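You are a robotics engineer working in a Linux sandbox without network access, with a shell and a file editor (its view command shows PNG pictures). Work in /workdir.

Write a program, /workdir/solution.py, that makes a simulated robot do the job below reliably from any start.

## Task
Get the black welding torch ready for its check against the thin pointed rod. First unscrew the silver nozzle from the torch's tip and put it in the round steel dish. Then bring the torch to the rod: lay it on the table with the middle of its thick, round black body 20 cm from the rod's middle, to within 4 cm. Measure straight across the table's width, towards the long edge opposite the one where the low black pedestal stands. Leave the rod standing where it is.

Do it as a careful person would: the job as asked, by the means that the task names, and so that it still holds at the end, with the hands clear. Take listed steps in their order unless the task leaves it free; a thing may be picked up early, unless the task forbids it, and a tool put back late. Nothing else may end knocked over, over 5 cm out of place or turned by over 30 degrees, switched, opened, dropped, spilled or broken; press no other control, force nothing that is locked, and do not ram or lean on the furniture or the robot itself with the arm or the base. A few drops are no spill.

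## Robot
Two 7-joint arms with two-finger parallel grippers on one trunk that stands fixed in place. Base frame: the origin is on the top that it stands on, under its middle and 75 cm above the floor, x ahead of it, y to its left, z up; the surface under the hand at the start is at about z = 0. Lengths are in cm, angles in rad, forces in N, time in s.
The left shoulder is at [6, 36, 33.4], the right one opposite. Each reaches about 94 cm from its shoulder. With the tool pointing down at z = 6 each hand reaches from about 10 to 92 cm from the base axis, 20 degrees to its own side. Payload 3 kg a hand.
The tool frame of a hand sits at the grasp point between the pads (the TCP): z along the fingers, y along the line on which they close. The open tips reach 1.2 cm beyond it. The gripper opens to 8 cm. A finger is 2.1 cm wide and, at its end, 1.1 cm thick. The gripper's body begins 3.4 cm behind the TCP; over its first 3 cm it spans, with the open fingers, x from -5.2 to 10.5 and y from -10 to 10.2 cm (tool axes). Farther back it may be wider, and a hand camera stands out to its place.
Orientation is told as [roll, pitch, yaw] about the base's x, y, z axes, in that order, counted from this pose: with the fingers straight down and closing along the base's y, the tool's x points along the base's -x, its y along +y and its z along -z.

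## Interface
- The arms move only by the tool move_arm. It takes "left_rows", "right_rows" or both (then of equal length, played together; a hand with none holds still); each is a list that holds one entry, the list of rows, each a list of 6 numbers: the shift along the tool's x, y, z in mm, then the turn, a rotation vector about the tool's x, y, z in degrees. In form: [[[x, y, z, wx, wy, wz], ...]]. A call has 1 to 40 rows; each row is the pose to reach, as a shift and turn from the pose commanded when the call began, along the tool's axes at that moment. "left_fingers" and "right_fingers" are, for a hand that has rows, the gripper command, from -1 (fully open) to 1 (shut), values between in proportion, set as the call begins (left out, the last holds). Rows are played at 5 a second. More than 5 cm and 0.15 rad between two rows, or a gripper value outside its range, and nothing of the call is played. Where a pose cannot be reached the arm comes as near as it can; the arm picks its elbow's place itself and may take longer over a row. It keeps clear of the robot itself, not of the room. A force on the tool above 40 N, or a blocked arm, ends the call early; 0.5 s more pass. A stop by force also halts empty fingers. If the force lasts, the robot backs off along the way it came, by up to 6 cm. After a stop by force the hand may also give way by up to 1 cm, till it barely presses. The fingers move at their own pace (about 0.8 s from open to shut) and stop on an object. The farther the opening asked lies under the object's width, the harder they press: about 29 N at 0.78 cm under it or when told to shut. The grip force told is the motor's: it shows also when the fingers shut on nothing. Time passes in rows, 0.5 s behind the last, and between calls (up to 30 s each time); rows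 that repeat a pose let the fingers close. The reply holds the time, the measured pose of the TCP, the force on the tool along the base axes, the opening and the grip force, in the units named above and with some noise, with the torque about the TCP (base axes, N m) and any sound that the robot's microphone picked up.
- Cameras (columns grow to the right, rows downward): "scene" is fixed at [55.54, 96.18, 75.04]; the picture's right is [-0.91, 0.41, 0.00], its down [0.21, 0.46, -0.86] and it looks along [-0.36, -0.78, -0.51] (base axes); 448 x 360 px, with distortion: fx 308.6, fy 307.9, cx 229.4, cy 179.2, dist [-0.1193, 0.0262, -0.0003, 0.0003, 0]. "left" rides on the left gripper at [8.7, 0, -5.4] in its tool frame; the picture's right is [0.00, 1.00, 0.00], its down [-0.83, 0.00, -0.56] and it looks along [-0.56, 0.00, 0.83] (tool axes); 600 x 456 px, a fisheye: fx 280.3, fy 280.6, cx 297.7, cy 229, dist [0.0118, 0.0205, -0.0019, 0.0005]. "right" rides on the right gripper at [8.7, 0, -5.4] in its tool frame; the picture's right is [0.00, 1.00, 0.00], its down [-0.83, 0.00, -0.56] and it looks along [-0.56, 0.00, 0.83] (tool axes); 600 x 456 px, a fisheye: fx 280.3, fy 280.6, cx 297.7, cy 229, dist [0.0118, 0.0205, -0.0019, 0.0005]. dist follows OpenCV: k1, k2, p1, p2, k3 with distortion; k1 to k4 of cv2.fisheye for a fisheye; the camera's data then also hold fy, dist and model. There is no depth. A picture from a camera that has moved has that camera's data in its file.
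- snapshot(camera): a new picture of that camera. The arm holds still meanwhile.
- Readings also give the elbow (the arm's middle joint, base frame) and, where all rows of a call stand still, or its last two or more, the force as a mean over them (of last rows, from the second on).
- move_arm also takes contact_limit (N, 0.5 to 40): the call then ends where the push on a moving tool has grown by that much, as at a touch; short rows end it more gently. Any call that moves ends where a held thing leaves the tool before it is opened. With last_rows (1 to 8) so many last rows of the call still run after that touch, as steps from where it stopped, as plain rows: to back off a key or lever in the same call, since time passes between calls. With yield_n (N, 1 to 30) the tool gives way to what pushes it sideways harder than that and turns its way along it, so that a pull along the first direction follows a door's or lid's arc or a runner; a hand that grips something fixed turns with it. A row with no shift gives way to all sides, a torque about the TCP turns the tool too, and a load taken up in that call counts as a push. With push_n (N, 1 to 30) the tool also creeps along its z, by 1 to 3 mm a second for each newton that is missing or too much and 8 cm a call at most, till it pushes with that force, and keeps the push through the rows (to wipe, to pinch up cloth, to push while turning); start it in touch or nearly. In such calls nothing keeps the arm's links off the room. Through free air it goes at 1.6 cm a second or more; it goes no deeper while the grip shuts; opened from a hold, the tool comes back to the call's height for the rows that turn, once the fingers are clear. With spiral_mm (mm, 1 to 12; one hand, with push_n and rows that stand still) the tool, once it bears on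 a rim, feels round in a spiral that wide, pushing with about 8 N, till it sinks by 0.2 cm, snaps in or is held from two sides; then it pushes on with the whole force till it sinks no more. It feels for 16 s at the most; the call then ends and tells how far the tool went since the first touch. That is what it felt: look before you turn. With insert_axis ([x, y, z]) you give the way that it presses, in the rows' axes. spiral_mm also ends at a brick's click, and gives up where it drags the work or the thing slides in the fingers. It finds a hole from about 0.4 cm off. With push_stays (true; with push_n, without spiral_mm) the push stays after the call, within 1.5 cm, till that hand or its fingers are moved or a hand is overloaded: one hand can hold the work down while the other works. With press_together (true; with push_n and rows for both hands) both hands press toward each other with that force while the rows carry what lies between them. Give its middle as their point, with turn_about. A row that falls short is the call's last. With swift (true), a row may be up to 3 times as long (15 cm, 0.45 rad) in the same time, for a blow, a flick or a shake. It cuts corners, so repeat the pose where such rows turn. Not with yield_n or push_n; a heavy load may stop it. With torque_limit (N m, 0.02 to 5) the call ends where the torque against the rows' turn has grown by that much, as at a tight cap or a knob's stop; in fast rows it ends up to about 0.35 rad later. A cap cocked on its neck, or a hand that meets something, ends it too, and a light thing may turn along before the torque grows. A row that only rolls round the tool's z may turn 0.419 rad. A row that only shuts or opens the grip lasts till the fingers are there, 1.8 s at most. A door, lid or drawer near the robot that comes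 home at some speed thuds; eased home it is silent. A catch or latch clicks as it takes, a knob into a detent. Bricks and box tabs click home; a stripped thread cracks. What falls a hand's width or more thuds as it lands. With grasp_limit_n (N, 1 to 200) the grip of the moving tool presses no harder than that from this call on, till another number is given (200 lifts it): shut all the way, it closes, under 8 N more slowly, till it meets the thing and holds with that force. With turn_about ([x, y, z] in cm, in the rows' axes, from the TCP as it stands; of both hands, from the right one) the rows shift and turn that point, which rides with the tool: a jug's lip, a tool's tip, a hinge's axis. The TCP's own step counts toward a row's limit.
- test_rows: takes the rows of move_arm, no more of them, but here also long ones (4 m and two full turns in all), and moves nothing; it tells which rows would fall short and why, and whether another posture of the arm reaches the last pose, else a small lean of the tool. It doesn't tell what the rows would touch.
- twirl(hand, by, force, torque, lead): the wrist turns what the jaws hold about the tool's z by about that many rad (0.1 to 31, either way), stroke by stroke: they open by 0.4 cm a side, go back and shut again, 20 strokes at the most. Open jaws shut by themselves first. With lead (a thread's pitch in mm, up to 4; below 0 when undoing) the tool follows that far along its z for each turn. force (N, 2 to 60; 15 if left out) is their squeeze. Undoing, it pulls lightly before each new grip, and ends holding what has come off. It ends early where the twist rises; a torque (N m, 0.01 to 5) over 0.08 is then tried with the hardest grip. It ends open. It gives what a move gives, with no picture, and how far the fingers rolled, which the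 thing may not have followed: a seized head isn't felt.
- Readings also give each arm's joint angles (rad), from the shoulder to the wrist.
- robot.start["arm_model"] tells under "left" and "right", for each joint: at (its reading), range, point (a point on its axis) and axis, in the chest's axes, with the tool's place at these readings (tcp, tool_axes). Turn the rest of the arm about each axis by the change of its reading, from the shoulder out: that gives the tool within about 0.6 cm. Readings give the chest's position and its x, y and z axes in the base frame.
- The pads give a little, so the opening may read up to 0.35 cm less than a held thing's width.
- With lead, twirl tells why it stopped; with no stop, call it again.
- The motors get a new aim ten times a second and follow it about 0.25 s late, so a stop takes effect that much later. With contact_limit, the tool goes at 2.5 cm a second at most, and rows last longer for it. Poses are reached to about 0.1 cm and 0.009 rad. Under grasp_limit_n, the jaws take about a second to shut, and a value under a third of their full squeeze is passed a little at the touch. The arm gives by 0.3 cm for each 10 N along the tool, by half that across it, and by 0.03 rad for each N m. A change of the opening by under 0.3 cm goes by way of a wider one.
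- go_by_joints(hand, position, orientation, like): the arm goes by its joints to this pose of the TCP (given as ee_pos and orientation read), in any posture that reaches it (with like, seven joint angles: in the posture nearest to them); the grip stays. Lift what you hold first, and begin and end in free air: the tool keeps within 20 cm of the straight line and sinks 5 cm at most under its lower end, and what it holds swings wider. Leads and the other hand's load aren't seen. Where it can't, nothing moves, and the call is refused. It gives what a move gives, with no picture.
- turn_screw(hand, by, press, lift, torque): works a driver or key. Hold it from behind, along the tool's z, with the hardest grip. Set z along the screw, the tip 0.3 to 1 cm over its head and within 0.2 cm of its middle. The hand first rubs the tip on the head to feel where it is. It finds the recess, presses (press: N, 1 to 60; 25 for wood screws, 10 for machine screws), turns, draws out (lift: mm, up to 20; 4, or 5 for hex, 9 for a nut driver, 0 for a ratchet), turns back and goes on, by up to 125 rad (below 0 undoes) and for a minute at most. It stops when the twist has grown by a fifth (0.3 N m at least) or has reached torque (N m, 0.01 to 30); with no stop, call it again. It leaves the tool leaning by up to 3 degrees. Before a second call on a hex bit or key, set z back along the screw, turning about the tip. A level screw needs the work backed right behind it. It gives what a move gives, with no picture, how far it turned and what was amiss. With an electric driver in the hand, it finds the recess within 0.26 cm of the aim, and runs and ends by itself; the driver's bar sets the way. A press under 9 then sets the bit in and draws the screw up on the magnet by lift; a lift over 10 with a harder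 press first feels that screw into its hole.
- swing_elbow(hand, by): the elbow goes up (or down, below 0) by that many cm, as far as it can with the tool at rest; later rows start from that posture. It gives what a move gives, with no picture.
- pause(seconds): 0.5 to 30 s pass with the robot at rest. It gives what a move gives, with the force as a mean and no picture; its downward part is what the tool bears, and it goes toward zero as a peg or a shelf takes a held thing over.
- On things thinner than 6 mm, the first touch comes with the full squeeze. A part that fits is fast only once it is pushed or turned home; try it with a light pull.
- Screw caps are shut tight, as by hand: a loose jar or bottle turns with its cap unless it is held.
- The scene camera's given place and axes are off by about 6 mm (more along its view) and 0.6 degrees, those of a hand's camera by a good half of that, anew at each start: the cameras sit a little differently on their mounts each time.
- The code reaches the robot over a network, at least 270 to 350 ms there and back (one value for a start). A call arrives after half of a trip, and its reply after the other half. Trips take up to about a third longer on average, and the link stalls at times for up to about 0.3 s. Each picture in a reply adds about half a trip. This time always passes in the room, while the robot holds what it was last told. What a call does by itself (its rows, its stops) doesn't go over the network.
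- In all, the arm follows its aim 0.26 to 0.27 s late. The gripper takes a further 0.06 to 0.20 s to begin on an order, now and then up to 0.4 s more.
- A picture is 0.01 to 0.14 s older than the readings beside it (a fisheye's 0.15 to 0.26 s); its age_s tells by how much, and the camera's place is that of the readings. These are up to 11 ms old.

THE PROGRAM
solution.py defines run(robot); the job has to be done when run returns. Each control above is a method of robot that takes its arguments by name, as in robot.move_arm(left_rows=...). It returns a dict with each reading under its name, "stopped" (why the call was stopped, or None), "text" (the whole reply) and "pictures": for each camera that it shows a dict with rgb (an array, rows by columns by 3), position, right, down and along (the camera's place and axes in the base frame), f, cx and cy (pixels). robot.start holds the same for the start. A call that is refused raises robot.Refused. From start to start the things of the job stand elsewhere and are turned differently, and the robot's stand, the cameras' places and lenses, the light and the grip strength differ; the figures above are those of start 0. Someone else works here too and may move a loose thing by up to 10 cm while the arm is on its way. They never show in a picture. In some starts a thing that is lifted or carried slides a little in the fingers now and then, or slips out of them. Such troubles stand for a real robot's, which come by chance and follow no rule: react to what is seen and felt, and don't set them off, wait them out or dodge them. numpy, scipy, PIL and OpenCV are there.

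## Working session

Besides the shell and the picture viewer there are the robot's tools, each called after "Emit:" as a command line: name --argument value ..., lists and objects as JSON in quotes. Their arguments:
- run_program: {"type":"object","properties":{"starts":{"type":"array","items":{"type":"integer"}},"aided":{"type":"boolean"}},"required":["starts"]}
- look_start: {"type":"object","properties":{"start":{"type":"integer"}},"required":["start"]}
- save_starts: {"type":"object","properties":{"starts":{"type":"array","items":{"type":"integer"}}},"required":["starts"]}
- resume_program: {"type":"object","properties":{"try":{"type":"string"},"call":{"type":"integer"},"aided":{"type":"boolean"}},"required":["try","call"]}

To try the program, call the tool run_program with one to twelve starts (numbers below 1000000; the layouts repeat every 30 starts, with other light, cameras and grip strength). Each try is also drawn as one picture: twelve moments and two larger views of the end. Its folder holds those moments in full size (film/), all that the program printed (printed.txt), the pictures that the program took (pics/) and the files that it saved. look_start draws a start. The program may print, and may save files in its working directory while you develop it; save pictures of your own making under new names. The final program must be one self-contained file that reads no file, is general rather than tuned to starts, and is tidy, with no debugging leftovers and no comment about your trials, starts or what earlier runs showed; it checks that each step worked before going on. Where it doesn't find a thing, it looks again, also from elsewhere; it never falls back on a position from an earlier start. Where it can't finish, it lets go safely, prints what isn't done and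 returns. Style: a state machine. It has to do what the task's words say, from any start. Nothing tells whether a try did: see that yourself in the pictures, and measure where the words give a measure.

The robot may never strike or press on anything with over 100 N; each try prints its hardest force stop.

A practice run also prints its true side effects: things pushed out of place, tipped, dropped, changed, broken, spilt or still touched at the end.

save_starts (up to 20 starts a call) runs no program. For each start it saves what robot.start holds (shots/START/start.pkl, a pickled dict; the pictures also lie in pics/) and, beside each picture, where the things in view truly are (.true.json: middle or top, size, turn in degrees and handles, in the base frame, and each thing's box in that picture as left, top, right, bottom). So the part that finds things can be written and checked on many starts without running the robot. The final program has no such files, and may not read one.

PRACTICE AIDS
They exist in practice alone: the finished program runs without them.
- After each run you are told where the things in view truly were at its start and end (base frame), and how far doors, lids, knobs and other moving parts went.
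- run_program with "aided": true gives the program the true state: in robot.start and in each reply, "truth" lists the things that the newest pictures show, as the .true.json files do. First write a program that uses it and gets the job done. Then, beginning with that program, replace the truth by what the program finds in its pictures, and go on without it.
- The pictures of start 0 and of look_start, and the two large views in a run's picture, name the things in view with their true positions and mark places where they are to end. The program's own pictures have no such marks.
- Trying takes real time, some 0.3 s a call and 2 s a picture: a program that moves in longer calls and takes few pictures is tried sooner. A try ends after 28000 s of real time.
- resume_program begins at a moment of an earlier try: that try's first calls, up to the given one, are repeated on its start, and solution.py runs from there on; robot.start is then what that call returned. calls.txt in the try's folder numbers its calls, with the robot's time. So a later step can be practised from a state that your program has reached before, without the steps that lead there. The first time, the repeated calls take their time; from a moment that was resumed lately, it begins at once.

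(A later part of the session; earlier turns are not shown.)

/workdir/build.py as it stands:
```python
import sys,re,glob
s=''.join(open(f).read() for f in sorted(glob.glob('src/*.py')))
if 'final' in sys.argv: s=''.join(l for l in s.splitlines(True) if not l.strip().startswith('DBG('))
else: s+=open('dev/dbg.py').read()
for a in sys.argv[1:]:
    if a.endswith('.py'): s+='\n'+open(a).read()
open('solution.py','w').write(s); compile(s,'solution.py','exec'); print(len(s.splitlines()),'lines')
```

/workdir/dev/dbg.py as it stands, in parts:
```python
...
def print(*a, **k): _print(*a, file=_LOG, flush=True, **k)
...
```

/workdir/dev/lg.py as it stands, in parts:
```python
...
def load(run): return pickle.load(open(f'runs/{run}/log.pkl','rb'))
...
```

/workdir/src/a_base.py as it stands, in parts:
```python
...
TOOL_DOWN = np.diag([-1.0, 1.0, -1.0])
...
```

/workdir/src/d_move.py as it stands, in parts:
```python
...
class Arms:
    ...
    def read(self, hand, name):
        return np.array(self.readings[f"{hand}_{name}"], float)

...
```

```bash
cd /workdir && python3 - <<'E'
exec(open('dev/lg.py').read())
L=load('060_start202')
for n,name,r in L['calls']:
    if 112<=n<=131:
        R=Rotation.from_euler('xyz',r['left_orientation']).as_matrix()@TOOL_DOWN
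        print(n,np.array(r['left_force'])@R,r['left_gripper_width'],np.round(np.array(r['left_ee_pos'])@R[:,0],2),r['right_force'][2])
E
```

```text
112 [ 0.99  3.32 -0.24] 1.96 61.63 1.4
113 [ 1.31  1.44 -1.12] 1.9 61.94 1.4
114 [-2.27  0.7  -2.31] 1.9 62.1 0.9
115 [-0.13  0.18  0.78] 4.16 62.25 -0.1
116 [-0.17  0.1  -0.27] 4.16 61.85 -0.3
117 [ 0.47  0.5  -0.93] 1.96 61.72 0.8
118 [ 0.16 -1.92 -1.45] 1.85 61.89 0.1
119 [-5.72 -3.81  1.72] 1.85 61.97 1.4
120 [-0.29  0.29 -0.32] 4.19 61.94 0.8
121 [ 0.34 -0.02 -0.15] 4.19 62.22 -0.3
122 [0.71 1.24 0.3 ] 1.95 62.05 1.8
123 [ 2.51 -1.57  1.05] 1.86 62.11 1.5
124 [ 0.56 -3.19  1.46] 1.86 62.32 1.7
125 [-1.35 -3.67  0.03] 1.86 62.58 0.4
126 [-0.52 -0.92  0.55] 4.17 62.71 0.8
127 [ 0.27  0.18 -0.07] 4.17 62.16 1.0
128 [ 1.71 -1.94 -0.5 ] 1.89 62.06 2.6
129 [ 2.1  -1.36  2.62] 1.89 62.08 2.1
130 [ 0.06  0.21 -0.31] 1.89 62.38 1.4
131 [-0.32 -0.34 -0.2 ] 1.89 62.71 1.1
```

```bash
cd /workdir && grep -E "^ +(q|carry|test right)" runs/061_start202/log.txt | grep -B1 "test right" | grep -v '^--' | sed -e 's/test right hand would fall short://' -e 's/no clear posture reaches the last pose from here/NC/' -e 's/\(row [0-9]*\),[0-9, ]*\( [0-9]*\) (/\1..\2 (/' | cut -c1-200; grep "^ *q " runs/061_start202/log.txt
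```

```text
    carry [[14.9, -14.8, 10.5, 4.4, 0.1], [18.2, 1.7, 10.5, 4.3, 0.0], [10.8, 17.7, 10.5, 5.4, 1.8]] [11.77  4.99  4.9   5.34  1.76  1.42 -0.01] score -6.68 209
     row 21.. 35 (row 21: joint 5 at its end (1 is at the shoulder); short by 0.4 cm and 2.775 rad; another posture of the ar
     row 22.. 30 (row 22: joint 3, 5 at its end (1 is at the shoulder); short by 0.6 cm and 2.775 rad; another posture of the arm reaches the last po
     row 32.. 35 (row 32: the arm would meet the robot's body; short by 0.5 cm and 1.99 rad; another posture of the arm reaches the last pose)
     row 26.. 38 (row 26: joint 3, 5 at its end (1 is at the shoulder); short by 0.3 cm and 0.838 rad; another posture of the arm rea
     row 26.. 38 (row 26: joint 2, 7 at its end (1 is at the shoulder); short by 0.6 cm and 1.85 rad; another posture of the arm reac
    carry [[51.8, -8.7, 10.5, 0.5, 1.2], [29.3, -20.6, 10.5, 0.2, 1.8], [19.8, 4.5, 8.4, -1.4, 1.8]] [13.06  4.21  4.9  -1.41  1.76  1.42 -0.27] score -7.04 255
     row 32.. 38 (row 32: the arm would meet the robot's body; short by 0.5 cm and 1.868 rad; another posture of the arm reaches the last pose)
    carry [[22.0, -13.5, 10.5, 4.3, 0.3], [19.5, 13.8, 10.5, 4.5, 0.7], [18.5, 12.3, 8.6, 5.0, 1.8]] [18.17  3.09  4.9   5.14  1.76  1.42  0.  ] score -3.97 272
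     row 29.. 38 (row 29: joint 2, 7 at its end (1 is at the shoulder); short by 0.4 cm and 1.78 rad; another posture of the arm reaches the last
     row 29.. 38 (row 29: joint 2, 7 at its end (1 is at the shoulder); short by 0.3 cm and 1.763 rad; another posture of the arm reaches the las
     row 29.. 38 (row 29: joint 2, 7 at its end (1 is at the shoulder); short by 0.3 cm and 1.763 rad; another posture of the arm reaches the las
     row 29.. 38 (row 29: joint 2, 7 at its end (1 is at the shoulder); short by 0.3 cm and 1.763 rad; another posture of the arm reaches the las
    carry [[44.2, -5.1, 10.5, 1.7, 0.5], [19.2, 10.6, 10.5, 0.9, 0.7], [11.6, 21.0, 8.4, 0.5, 1.8]] [11.62 21.91  4.9   0.48  1.76  1.42 -0.  ] score -5.67 214
     row 29.. 38 (row 29: the arm would meet the robot's body; short by 0.4 cm and 0.035 rad; NC; i
    carry [[48.9, -4.1, 18.1, 2.3, 0.3], [24.2, -0.2, 20.2, 1.4, 1.3], [3.7, 14.5, 19.4, 0.2, 1.8]] [ 2.27 12.16  4.9   0.28  1.76  1.42 -0.21] score -7.15 218
     row 31.. 38 (row 31: the arm would meet the robot's body; short by 0.7 cm and 0.0 rad; NC; it does wit
     row 32.. 38 (row 32: the arm would meet the robot's body; short by 1.9 cm and 0.0 rad; NC; it does with th
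     row 31.. 38 (row 31: the arm would meet the robot's body; short by 0.4 cm and 0.0 rad; NC; it does wit
     row 31.. 38 (row 31: the arm would meet the robot's body; short by 0.7 cm and 0.0 rad; NC; it does wit
     row 31.. 38 (row 31: the arm would meet the robot's body; short by 0.6 cm and 0.0 rad; NC; it does wit
    carry [[32.9, -12.4, 10.5, 3.1, 0.1], [23.8, -2.1, 10.5, 2.7, 0.0], [3.4, 14.2, 8.4, 2.5, 1.8]] [ 2.96 11.17  4.9   2.39  1.76  1.42  0.  ] score -7.1 176
     row 27.. 38 (row 27: the arm would meet the robot's body; short by 0.9 cm and 0.052 rad; no clear posture reaches the last pose from
    carry [[46.0, -10.7, 10.5, 2.1, 0.6], [28.4, -2.8, 10.5, 2.6, 0.5], [5.2, 13.9, 8.7, 2.8, 1.8]] [ 5.06 11.79  4.9   2.48  1.76  1.42 -0.01] score -6.02 185
     row 25.. 38 (row 25: the arm would meet the robot's body; short by 0.8 cm and 0.035 rad; no clear posture reaches the last p
     row 25.. 38 (row 25: the arm would meet the robot's body; short by 0.9 cm and 0.035 rad; no clear posture reaches the last p
    q [-1.45  1.37  1.22  2.57 -0.69  0.48 -1.29] [-0.03 -0.04 -0.21  1.97  0.27  2.04 -0.43]
```

```bash
cd /workdir && wc -l src/*.py dev/dbg.py build.py && cat /tmp/ed.py && cat src/a_base.py src/b_body.py
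```

```text
  134 src/a_base.py
   86 src/b_body.py
  340 src/c_see.py
  285 src/d_move.py
  451 src/e_job.py
   55 dev/dbg.py
    7 build.py
 1358 total
def sub(f,a,b,n=1):
    f='/workdir/'+f; s=open(f).read(); assert s.count(a)>=1,(f,a); open(f,'w').write(s.replace(a,b,n))
def cut(f,a,b,new):
    f='/workdir/'+f; s=open(f).read(); i=s.index(a); j=s.index(b,i+1); open(f,'w').write(s[:i]+new+s[j:])
A,B,C,D,E,G='src/a_base.py','src/b_body.py','src/c_see.py','src/d_move.py','src/e_job.py','dev/dbg.py'
"""Unscrew the welding torch's nozzle, put it in the dish and lay the torch down by the rod.

Lengths are in cm, angles in rad, forces in N, all in the base frame unless said otherwise.
A pose is a pair (position, rotation matrix).
"""
from contextlib import suppress

import cv2
import numpy as np
from scipy.spatial.transform import Rotation

X, Y, Z = np.eye(3)
FLAT = np.array([1.0, 1.0, 0.0])
HANDS = ("left", "right")
OTHER = {"left": "right", "right": "left"}
TOOL_DOWN = np.diag([-1.0, 1.0, -1.0])

# The things of the job. The torch's frame sits in the nut at the root of its neck,
# with z along the neck (away from the body) and x towards the side that the neck bends to.
TABLE_HALF_WIDTH, TABLE_HALF_LENGTH = 38.0, 58.0
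ROD_HEIGHT, GOAL_DISTANCE = 13.7, 20.0
DISH_RADIUS, DISH_RIM, DISH_FLOOR_RADIUS, DISH_FLOOR = 7.4, 4.2, 6.3, 1.4
NUT_WIDTH, NOZZLE_WIDTH, NOZZLE_LENGTH = 3.63, 1.9, 5.2
BODY_MIDDLE, BODY_RADIUS = np.array([0.0, 0.0, -6.4]), 4.9
FLANGE_DEPTH = 13.05
BEND = np.array([0.0, 0.0, 12.5])
NOZZLE_AXIS = np.array([np.sin(0.71), 0.0, np.cos(0.71)])
NOZZLE_MIDDLE = BEND + 7.6 * NOZZLE_AXIS
LYING_TILT, LYING_ROLL = 1.76, 1.42


class Trouble(Exception):
    """A step did not work."""


class NoWay(Trouble):
    """No free way was found, and nothing has moved."""


# ---------------------------------------------------------------- geometry

def unit(v):
    v = np.asarray(v, float)
    return v / np.linalg.norm(v, axis=-1, keepdims=True)


def turn(vector):
    return Rotation.from_rotvec(vector).as_matrix()


def turn_between(a, b):
    """The rotation vector, in a's axes, that takes the axes a to the axes b."""
    return Rotation.from_matrix(a.T @ b).as_rotvec()


def axes(z, x):
    """The axes with this z, and x as near to the given one as can be."""
    z = unit(z)
    x = unit(x - z * np.dot(x, z))
    return np.column_stack([x, np.cross(z, x), z])


def level(angle):
    return np.stack([np.cos(angle), np.sin(angle), np.zeros_like(angle)], -1)


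def bearing(v):
    return np.arctan2(v[1], v[0])


def compose(a, b):
    return a[0] + a[1] @ b[0], a[1] @ b[1]


def inverse(pose):
    return -pose[1].T @ pose[0], pose[1].T


def shifted(pose, shift):
    return pose[0] + shift, pose[1]


def steps(poses, length, angle):
    """The poses along a path, after its first, no farther apart than length and angle."""
    out = []
    for (p, a), (q, b) in zip(poses, poses[1:]):
        w = turn_between(a, b)
        n = max(1, int(np.ceil(max(np.linalg.norm(q - p) / length, np.linalg.norm(w) / angle))))
        out += [(p + (q - p) * k / n, a @ turn(w * k / n)) for k in range(1, n + 1)]
    return out


def torch_at(stance):
    """The torch's pose from a stance.

    A stance holds the body's x, y and z, the neck's heading and its tilt from upright, the roll of the bend
    as the torch is taken up, and the lean by which hand and torch are then rolled on together.
    """
    angles = np.stack([stance[..., 3], stance[..., 4], stance[..., 5] + stance[..., 6] + np.pi], -1)
    rotation = Rotation.from_euler("ZYZ", angles.reshape(-1, 3)).as_matrix().reshape(*stance.shape[:-1], 3, 3)
    return stance[..., :3] - rotation @ BODY_MIDDLE, rotation


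def stance_of(x=0.0, y=0.0, z=0.0, heading=0.0, tilt=0.0, roll=0.0, lean=0.0):
    return np.stack(np.broadcast_arrays(x, y, z, heading, tilt, roll, lean), -1).astype(float)


def lying(x, y, heading, roll):
    """The stance of the torch as it lies on the table."""
    return stance_of(x, y, BODY_RADIUS, heading, LYING_TILT, roll)


def standing(x, y, heading, roll):
    """The stance of the torch as it stands on its flange."""
    return stance_of(x, y, FLANGE_DEPTH + BODY_MIDDLE[2], heading, 0.0, roll)


def is_standing(stance):
    return stance[4] < LYING_TILT / 2


def at_rest(stance):
    """Where the body's middle comes to rest when the lying torch is let go and rolls back by its lean."""
    return stance[..., :3] * FLAT + level(stance[..., 3] + np.pi / 2) * stance[..., 6:] * BODY_RADIUS


def climb(score, start, step):
    """The parameters near start with the best score; score rates a whole array of parameter rows."""
    best, rng = np.array(start, float), np.random.default_rng(0)
    for scale in (1, 1, 0.6, 0.4, 0.25, 0.15):
        trials = best + np.vstack([np.zeros(len(best)), rng.normal(size=(250, len(best)))]) * np.multiply(step, scale)
        scores = score(trials)
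        best = trials[np.argsort(scores)[-4:]].mean(0)
    return best, scores.max()


# ---------------------------------------------------------------- the robot's shape

# Spheres (x, y, z, radius) round the hand with its camera and wrist, in the tool frame, and round the torch.
HAND_SHAPE = np.array([[0, y, -6.8, 3.6] for y in (-6.8, -3.4, 0, 3.4, 6.8)] + [
    [-2.5, 0, -6.5, 3], [8, 0, -6, 3.2], [0, 3.2, -1.3, 2.5], [0, -3.2, -1.3, 2.5],
    [0, 0, -14, 5.5], [0, 0, -21, 6], [0, 0, -28, 6]])
TORCH_SHAPE = np.array([[0, 0, -10.6, 5.2], [*BODY_MIDDLE, BODY_RADIUS]] + [[0, 0, z, 1.2] for z in (3, 5.4, 7.8, 10.2)]
                       + [[*(BEND + d * NOZZLE_AXIS), 1.2] for d in (0, 2.4, 4.8, 7.2, 9.4)])
# Capsules (end, end, radius) round the trunk: the leaning mast with its foot and plate, and the arms' columns and feet.
LEFT_FOOT = np.array([6.0, 36.0, 0.0])
TRUNK = [((0, 0, 0), (0, 0, 3.5), 4.9), ((-1, 0, 10), (-25, 0, 120), 1.8), ((-9.5, 0, 10), (-9.5, 0, 11), 2.9)] + [
    part for side in (1, -1) for part in (((6, 1.5 * side, 9.3), (-9, 1.5 * side, 9.3), 1.8),
                                          ((6, 36 * side, 0), (6, 36 * side, 33), 7.2),
                                          ((3, 36 * side, 2), (-3, 36 * side, 2), 7.5),
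                                          ((6.5, 28.3 * side, 0), (-6, 31 * side, 0), 2.7),
                                          ((6.5, 28.6 * side, 0), (6, 31 * side, 15), 2.2))]
TIGHTEST_ELBOW = 2.88


def put(pose, shape):
    """A shape's spheres at one pose or at many."""
    centres = pose[0][..., None, :] + shape[:, :3] @ np.swapaxes(pose[1], -1, -2)
    return np.concatenate([centres, np.broadcast_to(shape[:, 3:], centres[..., :1].shape)], -1)


def gaps(spheres, capsules):
    """For each sphere, the room between it and the nearest capsule."""
    room = np.full(spheres.shape[:-1], np.inf)
    for a, b, radius in capsules:
        offset, along = spheres[..., :3] - a, np.subtract(b, a)
        offset -= np.clip(offset @ along / (along @ along + 1e-9), 0, 1)[..., None] * along
        room = np.minimum(room, np.sqrt(np.einsum("...i,...i", offset, offset)) - radius)
    return room - spheres[..., 3]


def as_capsules(spheres):
    return [(s[:3], s[:3], s[3]) for s in spheres]


class Chain:
    """An arm's kinematics, for many postures at once."""

    def __init__(self, model, chest):
        self.home, self.limits = np.array(model["at"]), np.array(model["range"])
        self.limits[3, 1] = min(self.limits[3, 1], TIGHTEST_ELBOW)
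        self.points, self.hinges = np.array(model["point"]) + chest, unit(model["axis"])
        self.tool = np.array(model["tcp"]) + chest, Rotation.from_matrix(np.array(model["tool_axes"]).T).as_matrix()

    def forward(self, q):
        rotation, shift, points, hinges = np.tile(np.eye(3), (len(q), 1, 1)), np.zeros((len(q), 3)), [], []
        for j, (point, hinge) in enumerate(zip(self.points, self.hinges)):
            points.append(rotation @ point + shift)
            hinges.append(rotation @ hinge)
            joint = turn(np.outer(q[:, j] - self.home[j], hinge))
            shift = shift + np.einsum("nij,nj->ni", rotation, point - joint @ point)
            rotation = rotation @ joint
        return rotation @ self.tool[0] + shift, rotation @ self.tool[1], np.stack(points, 1), np.stack(hinges, 1)

    def solve(self, pose, q, rounds=30):
        """Postures near q that reach the pose, and how far each is from a joint's limit (below 0: it falls short)."""
        low, high = self.limits.T
        for k in range(rounds):
            position, rotation, points, hinges = self.forward(q)
            error = np.hstack([(pose[0] - position) / 30,
                               Rotation.from_matrix(pose[1] @ rotation.transpose(0, 2, 1)).as_rotvec()])
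            jacobian_t = np.concatenate([np.cross(hinges, (position[:, None] - points) / 30), hinges], 2)
            jacobian = jacobian_t.transpose(0, 2, 1)
            relief = -0.3 * ((2 * q - low - high) / (high - low)) ** 5 * (k < rounds - 2)
            wanted = error[..., None] - jacobian @ relief[..., None]
            move = (jacobian_t @ np.linalg.solve(jacobian @ jacobian_t + 0.002 * np.eye(6), wanted))[..., 0] + relief
            q = np.clip(q + move * np.minimum(1, 0.4 / (abs(move).max(1, keepdims=True) + 1e-9)), low, high)
        miss = np.linalg.norm(error, axis=1)
        return q, np.where(miss < 0.01, np.minimum(q - low, high - q).min(1), -miss)

    def shape(self, q):
        """Spheres round the arm and its hand, for each posture."""
        position, rotation, points, _ = self.forward(q)
        links = [points[:, a] + (points[:, b] - points[:, a]) * t for a, b in ((1, 2), (3, 4)) for t in np.linspace(0, 1, 6)]
        links = np.dstack([np.stack(links, 1), np.full((len(q), len(links)), 6.8)])
        return np.hstack([links, put((position, rotation), HAND_SHAPE)])

    def room(self, q, capsules):
        """The room between the capsules and the forearm with its hand, for each posture."""
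        return gaps(self.shape(q)[:, 6:], capsules).min(1)
```

```bash
cd /workdir && cat src/d_move.py
```

```text
# ---------------------------------------------------------------- moving

HOLD = axes([-np.sin(1.01), 0, -np.cos(1.01)], -Z)
CARRY_HEIGHT, MOST_LEAN = 10.5, 0.3


class Arms:
    """The two arms with their cameras and latest readings."""

    def __init__(self, robot):
        self.robot, self.readings, self.rng = robot, robot.start, np.random.default_rng(0)
        self.chains, self.mounts, self.mounting_errors = {}, {}, {}
        for hand in HANDS:
            picture, tool = robot.start["pictures"][hand], self.pose(hand)
            self.chains[hand] = Chain(robot.start["arm_model"][hand], robot.start["chest position"])
            self.mounts[hand] = compose(inverse(tool), (picture["position"], axes(picture["along"], picture["right"])))
            self.mounting_errors[hand] = mounting_error(picture, tool)

    def read(self, hand, name):
        return np.array(self.readings[f"{hand}_{name}"], float)

    def pose(self, hand):
        return self.read(hand, "ee_pos"), Rotation.from_euler("xyz", self.read(hand, "orientation")).as_matrix() @ TOOL_DOWN

    def shape(self, hand):
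        return self.chains[hand].shape(self.read(hand, "joint angles")[None])[0]

    def grips(self, hand):
        """Whether the fingers are shut on anything."""
        return self.read(hand, "gripper_width") > 0.8 and self.read(hand, "grip_force") > 5

    def holds(self, hand, width):
        return self.grips(hand) and abs(self.read(hand, "gripper_width") - width) < 0.45

    def wait(self, seconds):
        self.readings = self.robot.pause(seconds=seconds)

    def look(self, camera, masked=HANDS):
        """A new view, blind where the masked arms are."""
        picture = self.robot.snapshot(camera=camera)["pictures"][camera]
        if camera in HANDS:
            picture = dict(picture, position=picture["position"] + self.pose(camera)[1] @ self.mounting_errors[camera])
        return View(picture, [sphere for hand in masked for sphere in self.shape(hand) if sphere[3] > 2.5])

    def aim(self, hand, eye, target, down):
        """The hand's pose at which its camera looks from eye at target, with the picture's lower edge towards down."""
        along = np.subtract(target, eye)
        return compose((np.array(eye, float), axes(along, np.cross(down, along))), inverse(self.mounts[hand]))

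    def play(self, hand, rows, opening=None, **options):
        """Play rows of shifts (cm) and turns (rad) in the tool's axes; tells why they were stopped, if so."""
        if opening is not None:
            options[f"{hand}_fingers"] = 1 - opening / 4
        self.readings = self.robot.move_arm(**{f"{hand}_rows": in_robot_units(rows)}, **options)
        return self.readings["stopped"]

    def grip(self, hand, opening):
        self.play(hand, np.zeros((5, 6)), opening)

    def rows(self, hand, poses):
        position, rotation = self.pose(hand)
        return [[*(p - position) @ rotation, *turn_between(rotation, r)] for p, r in poses]

    def can_follow(self, hand, path):
        poses = steps([self.pose(hand), *path], 100, 1.0)
        reply = self.robot.test_rows(**{f"{hand}_rows": in_robot_units(self.rows(hand, poses))})
        DBG('test', reply["text"][:200])
        return "every row is in reach" in reply["text"]

    def probe(self, hand, path, length=2.5, angle=0.12, **options):
        """Move along a path; tells why it was stopped, if so."""
        poses = steps([self.pose(hand), *path], length, angle)
        for first in range(0, len(poses), 40):
            stopped = self.play(hand, self.rows(hand, poses[first:first + 40]), **options)
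            if stopped:
                return stopped
        miss = np.array(self.rows(hand, poses[-1:])[0])
        if np.linalg.norm(miss[:3]) > 2 or np.linalg.norm(miss[3:]) > 0.1:
            raise Trouble(f"the {hand} arm fell short of its way")
        return None

    def move(self, hand, path, **options):
        """Move along a path that should be free."""
        stopped = self.probe(hand, path, **options)
        if stopped:
            raise Trouble(f"the {hand} arm was stopped: {stopped}")

    def bear_down(self, hand, push):
        """Go up or down until the table pushes this hard on the hand."""
        for _ in range(14):
            missing = push - self.read(hand, "force")[2]
            DBG('  bear', self.read(hand, "force"), self.pose(hand)[0])
            if abs(missing) < 1.5:
                return
            shift = -Z * np.clip(0.03 * missing, -0.4, 0.4) @ self.pose(hand)[1]
            self.play(hand, [[*shift, 0, 0, 0]] * 3)
        raise Trouble(f"the {hand} hand's load does not come to rest on the table")

    def back_off(self, hand, obstacles):
        """Draw the hand into free air, backwards or upwards, by the way with the most room that it can follow."""
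        start, obstacles = self.pose(hand), [*obstacles, *TRUNK, *as_capsules(self.shape(OTHER[hand]))]
        if start[0][2] > 20 and gaps(put(start, HAND_SHAPE), obstacles).min() > 4:
            return
        outs = [shifted(start, 12 * unit(Z * share - start[1][:, 2] * (1 - share))) for share in (0, 0.5, 1)]
        paths = [[out, shifted(out, Z * max(0, 22 - out[0][2]))] for out in outs]

        def crowding(path):
            return sum(np.exp(-gaps(put(pose, HAND_SHAPE), obstacles).min()) for pose in steps([start, *path], 1, 1))

        DBG('back off', hand, [round(float(crowding(path)), 1) for path in paths])
        paths.sort(key=crowding)
        for path in paths + [path[:1] for path in paths]:
            if self.can_follow(hand, path) and not self.probe(hand, path, length=0.5, contact_limit=10):
                return
        raise Trouble(f"the {hand} hand cannot be drawn back")

    def reach(self, hand, paths, obstacles, passed=(), costs=None):
        """Go by the joints to the start of the path that the arm can follow best, and tell its index.

        What is passed is avoided on the way to the start only; costs count against the paths.
        """
        chain, now, tries = self.chains[hand], self.read(hand, "joint angles"), 16
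        obstacles = [*obstacles, *TRUNK, *as_capsules(self.shape(OTHER[hand]))]
        seeds = np.vstack([now, chain.home + self.rng.normal(size=(tries - 1, 7)) * [0.6, 0.3, 0.6, 0.3, 0.7, 0.4, 1.3]])
        stations = [[np.repeat(part, tries, 0) for part in zip(*poses)] for poses in zip(*paths)]
        first, margin = chain.solve(stations[0], np.tile(seeds, (len(paths), 1)), 50)
        shares = np.linspace(0, 1, 15)[:, None, None] ** 1.4
        postures = now + shares * (first - now)
        room = np.min([chain.room(q, [*obstacles, *passed]) for q in postures[1:]], 0)
        track = np.stack([chain.forward(q)[0] for q in postures])
        detour = (np.maximum(np.linalg.norm(track - track[0] - shares * (track[-1] - track[0]), axis=2).max(0) - 18, 0)
                  + np.maximum(track[[0, -1], :, 2].min(0) - track[..., 2].min(0) - 4, 0))
        q = first
        for station in stations[1:]:
            q, slack = chain.solve(station, q, 14)
            margin, room = np.minimum(margin, slack), np.minimum(room, chain.room(q, obstacles))
        index = np.arange(len(q)) // tries
        score = np.minimum(margin, 0.5) + np.minimum(room, 5) / 10 - 0.06 * np.linalg.norm(first - now, axis=1) - 0.05 * detour
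        score -= 0 if costs is None else np.take(costs, index)
        good = [k for k in np.argsort(-score) if margin[k] > 0.03 and room[k] > 0]
        unlike = [k for n, k in enumerate(good) if all(abs(first[k] - first[other]).max() > 0.3 for other in good[:n])]
        for best in unlike[:10]:
            position, rotation = paths[index[best]][0]
            orientation = Rotation.from_matrix(rotation @ TOOL_DOWN).as_euler("xyz")
            DBG('reach', hand, int(index[best]), 'margin %.2f room %.1f' % (margin[best], room[best]), now, first[best])
            try:
                self.readings = self.robot.go_by_joints(hand=hand, position=position.tolist(),
                                                        orientation=orientation.tolist(), like=first[best].tolist())
            except self.robot.Refused:
                continue
            if self.readings["stopped"]:
                raise Trouble(f"the {hand} arm was stopped: {self.readings['stopped']}")
            return index[best]
        DBG('no way', np.sort(margin)[-3:], np.sort(room)[-3:], np.sort(np.minimum(margin * 10, room))[-3:])
        raise NoWay(f"the {hand} arm finds no free way")


def in_robot_units(rows):
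    return [(np.array(rows) * np.repeat([10, 180 / np.pi], 3)).tolist()]


def holding(stance, off=0.0, along=0.0):
    """The pose of the hand that holds the torch by its nut in this stance, or is so far off it and along its neck."""
    origin, rotation = torch_at(stance - stance_of(roll=stance[..., 5]))
    return origin + rotation @ [off, 0, along], rotation @ HOLD


def hand_path(way):
    """The poses, in short steps, of the hand that takes the torch along a way of stances."""
    return [holding(stance) for stance in sample(way, int(leg_lengths(way).sum() / 1.8) + 1, 1)]


def crosswise(nozzle, angle, back=0.0, out=0.0):
    """The pose of a hand across the nozzle, turned about it by angle from above, drawn back and moved out along it."""
    middle, axis = nozzle
    rotation = turn(axis * angle) @ axes(axis * axis[2] - Z, axis)
    return middle + out * axis - back * rotation[:, 2], rotation


def from_above(point, axis, height, tilt=0.0):
    """The pose of the left hand so high over a point, its x along axis or tilted up from that.

    Near its own foot the arm has to lean outward, the more the higher it is.
    """
    away = (point - LEFT_FOOT) * FLAT
    lean = np.clip((33 - np.linalg.norm(away)) / 22, 0, 0.65) * min(1, 0.2 + height / 11)
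    down = unit(axis * np.tan(tilt) - unit(away) * np.tan(lean) - Z)
    return point - down * height, axes(down, axis)


class CarryPlanner:
    """Plans how the right hand carries the torch, by breeding ways that are drawn at random.

    A way is an array of stances: the start, one above it, three in free air, one just over the end, and the end.
    """

    def __init__(self, arms, table, things, start, cost):
        self.arms, self.table, self.things, self.start, self.cost = arms, table, things, start, cost
        self.trunk = TRUNK + as_capsules(arms.shape("left")[::2])

    def room(self, stances, spare=0.0):
        """The room round the torch and the hand, beyond what is wanted."""
        torch = put(torch_at(stances), TORCH_SHAPE)
        spheres = np.concatenate([torch, put(holding(stances), HAND_SHAPE)], -2)
        return np.min([gaps(spheres, self.trunk).min(-1) - spare, gaps(spheres, self.things).min(-1) - 1,
                       self.table.inside(torch[..., :3]).min(-1) + 15 * spare - 1, self.table.inside(stances[..., :3]) - 6], 0)

    def rate(self, ways, count):
        """Each way's score, judged at so many stances, and whether it is free and within the arm's reach."""
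        stances = sample(ways[:, 1:], count)
        to_go = np.linalg.norm(stances[..., :3] - ways[:, -1:, :3], axis=-1)
        room = self.room(stances, np.minimum(to_go / 8, 1.5))
        tightest = room.min(1)
        crowding = 3 * np.exp(-np.maximum(tightest, 0)) - 4 * np.minimum(tightest, 0) + 3 * np.exp(-room.clip(-3) / 3).mean(1)
        over_things = gaps(put(torch_at(stances), TORCH_SHAPE[::3]) * [1, 1, 0, 1], self.things).min((1, 2)) < 0
        q, margin = np.tile(self.arms.read("right", "joint angles"), (len(ways), 1)), np.inf
        for station in stances.transpose(1, 0, 2):
            q, slack = self.arms.chains["right"].solve(holding(station), q, 3)
            margin = np.minimum(margin, slack)
        strain = 6 * np.exp(-8 * np.maximum(margin, 0)) - 30 * np.minimum(margin, 0)
        effort = 0.015 * leg_lengths(ways).sum(1) + 0.1 * ways[..., 2].max(1) + 4 * abs(ways[:, -1, 6])
        return -crowding - over_things - strain - effort - self.cost(ways[:, -1]), (tightest > 0) & (margin > 0.02)

    def complete(self, free, ends):
        """The ways through these free stances to these ends."""
        start, side = np.broadcast_to(self.start, ends.shape), np.sign(self.start[5])
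        ends[:, 6] = np.clip(ends[:, 6] * side, -MOST_LEAN, 0) * side
        ways = np.stack([start, start, *free.transpose(1, 0, 2), ends + stance_of(z=1), ends], 1)
        ways[:, 1:4, 2] = np.maximum(ways[:, 1:4, 2], CARRY_HEIGHT)
        ways[:, 2:4, 4::2] = np.clip(ways[:, 2:4, 4::2], [0, -MOST_LEAN], [LYING_TILT, MOST_LEAN])
        ways[:, 4, 2], ways[:, 4, 4:] = np.maximum(ways[:, 4, 2], ends[:, 2] + 3.5), ends[:, 4:]
        return ways

    def draw(self, goal, count):
        rng, many = self.arms.rng, 10 * count
        spread = 12 * rng.random(many) ** 2
        ends = goal + rng.uniform(-1, 1, (many, 7)) * stance_of(spread, spread, heading=np.pi)
        ends[:, 6] = -np.sign(self.start[5]) * MOST_LEAN * (rng.random(many) < 0.5)
        merit = np.minimum(self.room(ends), 1) * 3 - self.cost(ends) + rng.gumbel(size=many)
        ends = ends[np.argsort(-merit)[:count]]
        swing = (ends[:, 3] - self.start[3] + np.pi) % (2 * np.pi) - np.pi
        ends[:, 3] = self.start[3] + swing - 2 * np.pi * np.sign(swing) * (rng.random(count) < abs(swing) / 12)
        shares = np.minimum(np.sort(rng.uniform(0.1, 1.1, (count, 3, 7)), 1) + [[0], [0], [1]], 1)
        free = self.start + (ends - self.start)[:, None] * shares
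        wildness = rng.random((count, 1, 1))
        free += rng.normal(size=free.shape) * stance_of(20, 20, heading=0.6, tilt=0.4) * [[1], [1], [0.3]] * wildness
        free[..., 2] += rng.uniform(0, 55, (count, 3)) * wildness[..., 0] ** 2
        return self.complete(free, ends)

    def select(self, ways, score, count, alike):
        """The best ways, with no more than so many that are alike in their height and their end's heading."""
        ways = ways[np.argsort(-score)]
        kind = np.round(ways[:, -1, 3] / 0.6) + 0.5 * (ways[..., 2].max(1) > 22)
        return ways[np.tril(kind == kind[:, None]).sum(1) <= alike][:count]

    def breed(self, goal, generations):
        rng, ways = self.arms.rng, self.draw(goal, 1500)
        for count in np.linspace(30, 8, generations).astype(int):
            parents = self.select(ways, self.rate(ways, 24)[0], count, 3)
            ways = np.repeat(parents, 300 // count, 0)
            noise = rng.normal(size=ways.shape) * rng.uniform(0.1, 1.3, (len(ways), 1, 1)) * (rng.random(ways.shape) < 0.35)
            free = ways[:, 2:5] + noise[:, 2:5] * stance_of(5, 5, 5, heading=0.3, tilt=0.3, lean=0.1) * [[1], [1], [0.6]]
            ways = np.vstack([parents, self.complete(free, ways[:, -1] + noise[:, -1] * stance_of(0.7, 0.7, heading=0.12, lean=0.1))])
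        return ways

    def ways(self, goal):
        """Free ways within the arm's reach that end near the goal, the best first."""
        for generations in (24, 40, 50, 50, 50):
            ways = self.breed(goal, generations)
            score, good = self.rate(ways, 100)
            DBG('carry', ways[score.argmax(), 2:5, :5].round(1).tolist(), ways[score.argmax(), -1], 'score', score.max(), good.sum())
            yield from self.select(ways[good], score[good], 5, 2)


def leg_lengths(ways):
    return np.linalg.norm(np.diff(ways, axis=-2) * stance_of(1, 1, 1.3, heading=18, tilt=18, lean=18), axis=-1) + 1e-6


def sample(ways, count, crowding=1.3):
    """So many stances along each of the ways, closer together towards the end."""
    legs = leg_lengths(ways)[..., None, :]
    marks = legs.sum(-1, keepdims=True) * (1 - np.linspace(1, 0, count + 1)[1:, None] ** crowding)
    return ways[..., :1, :] + np.clip((marks - legs.cumsum(-1)) / legs + 1, 0, 1) @ np.diff(ways, axis=-2)
```

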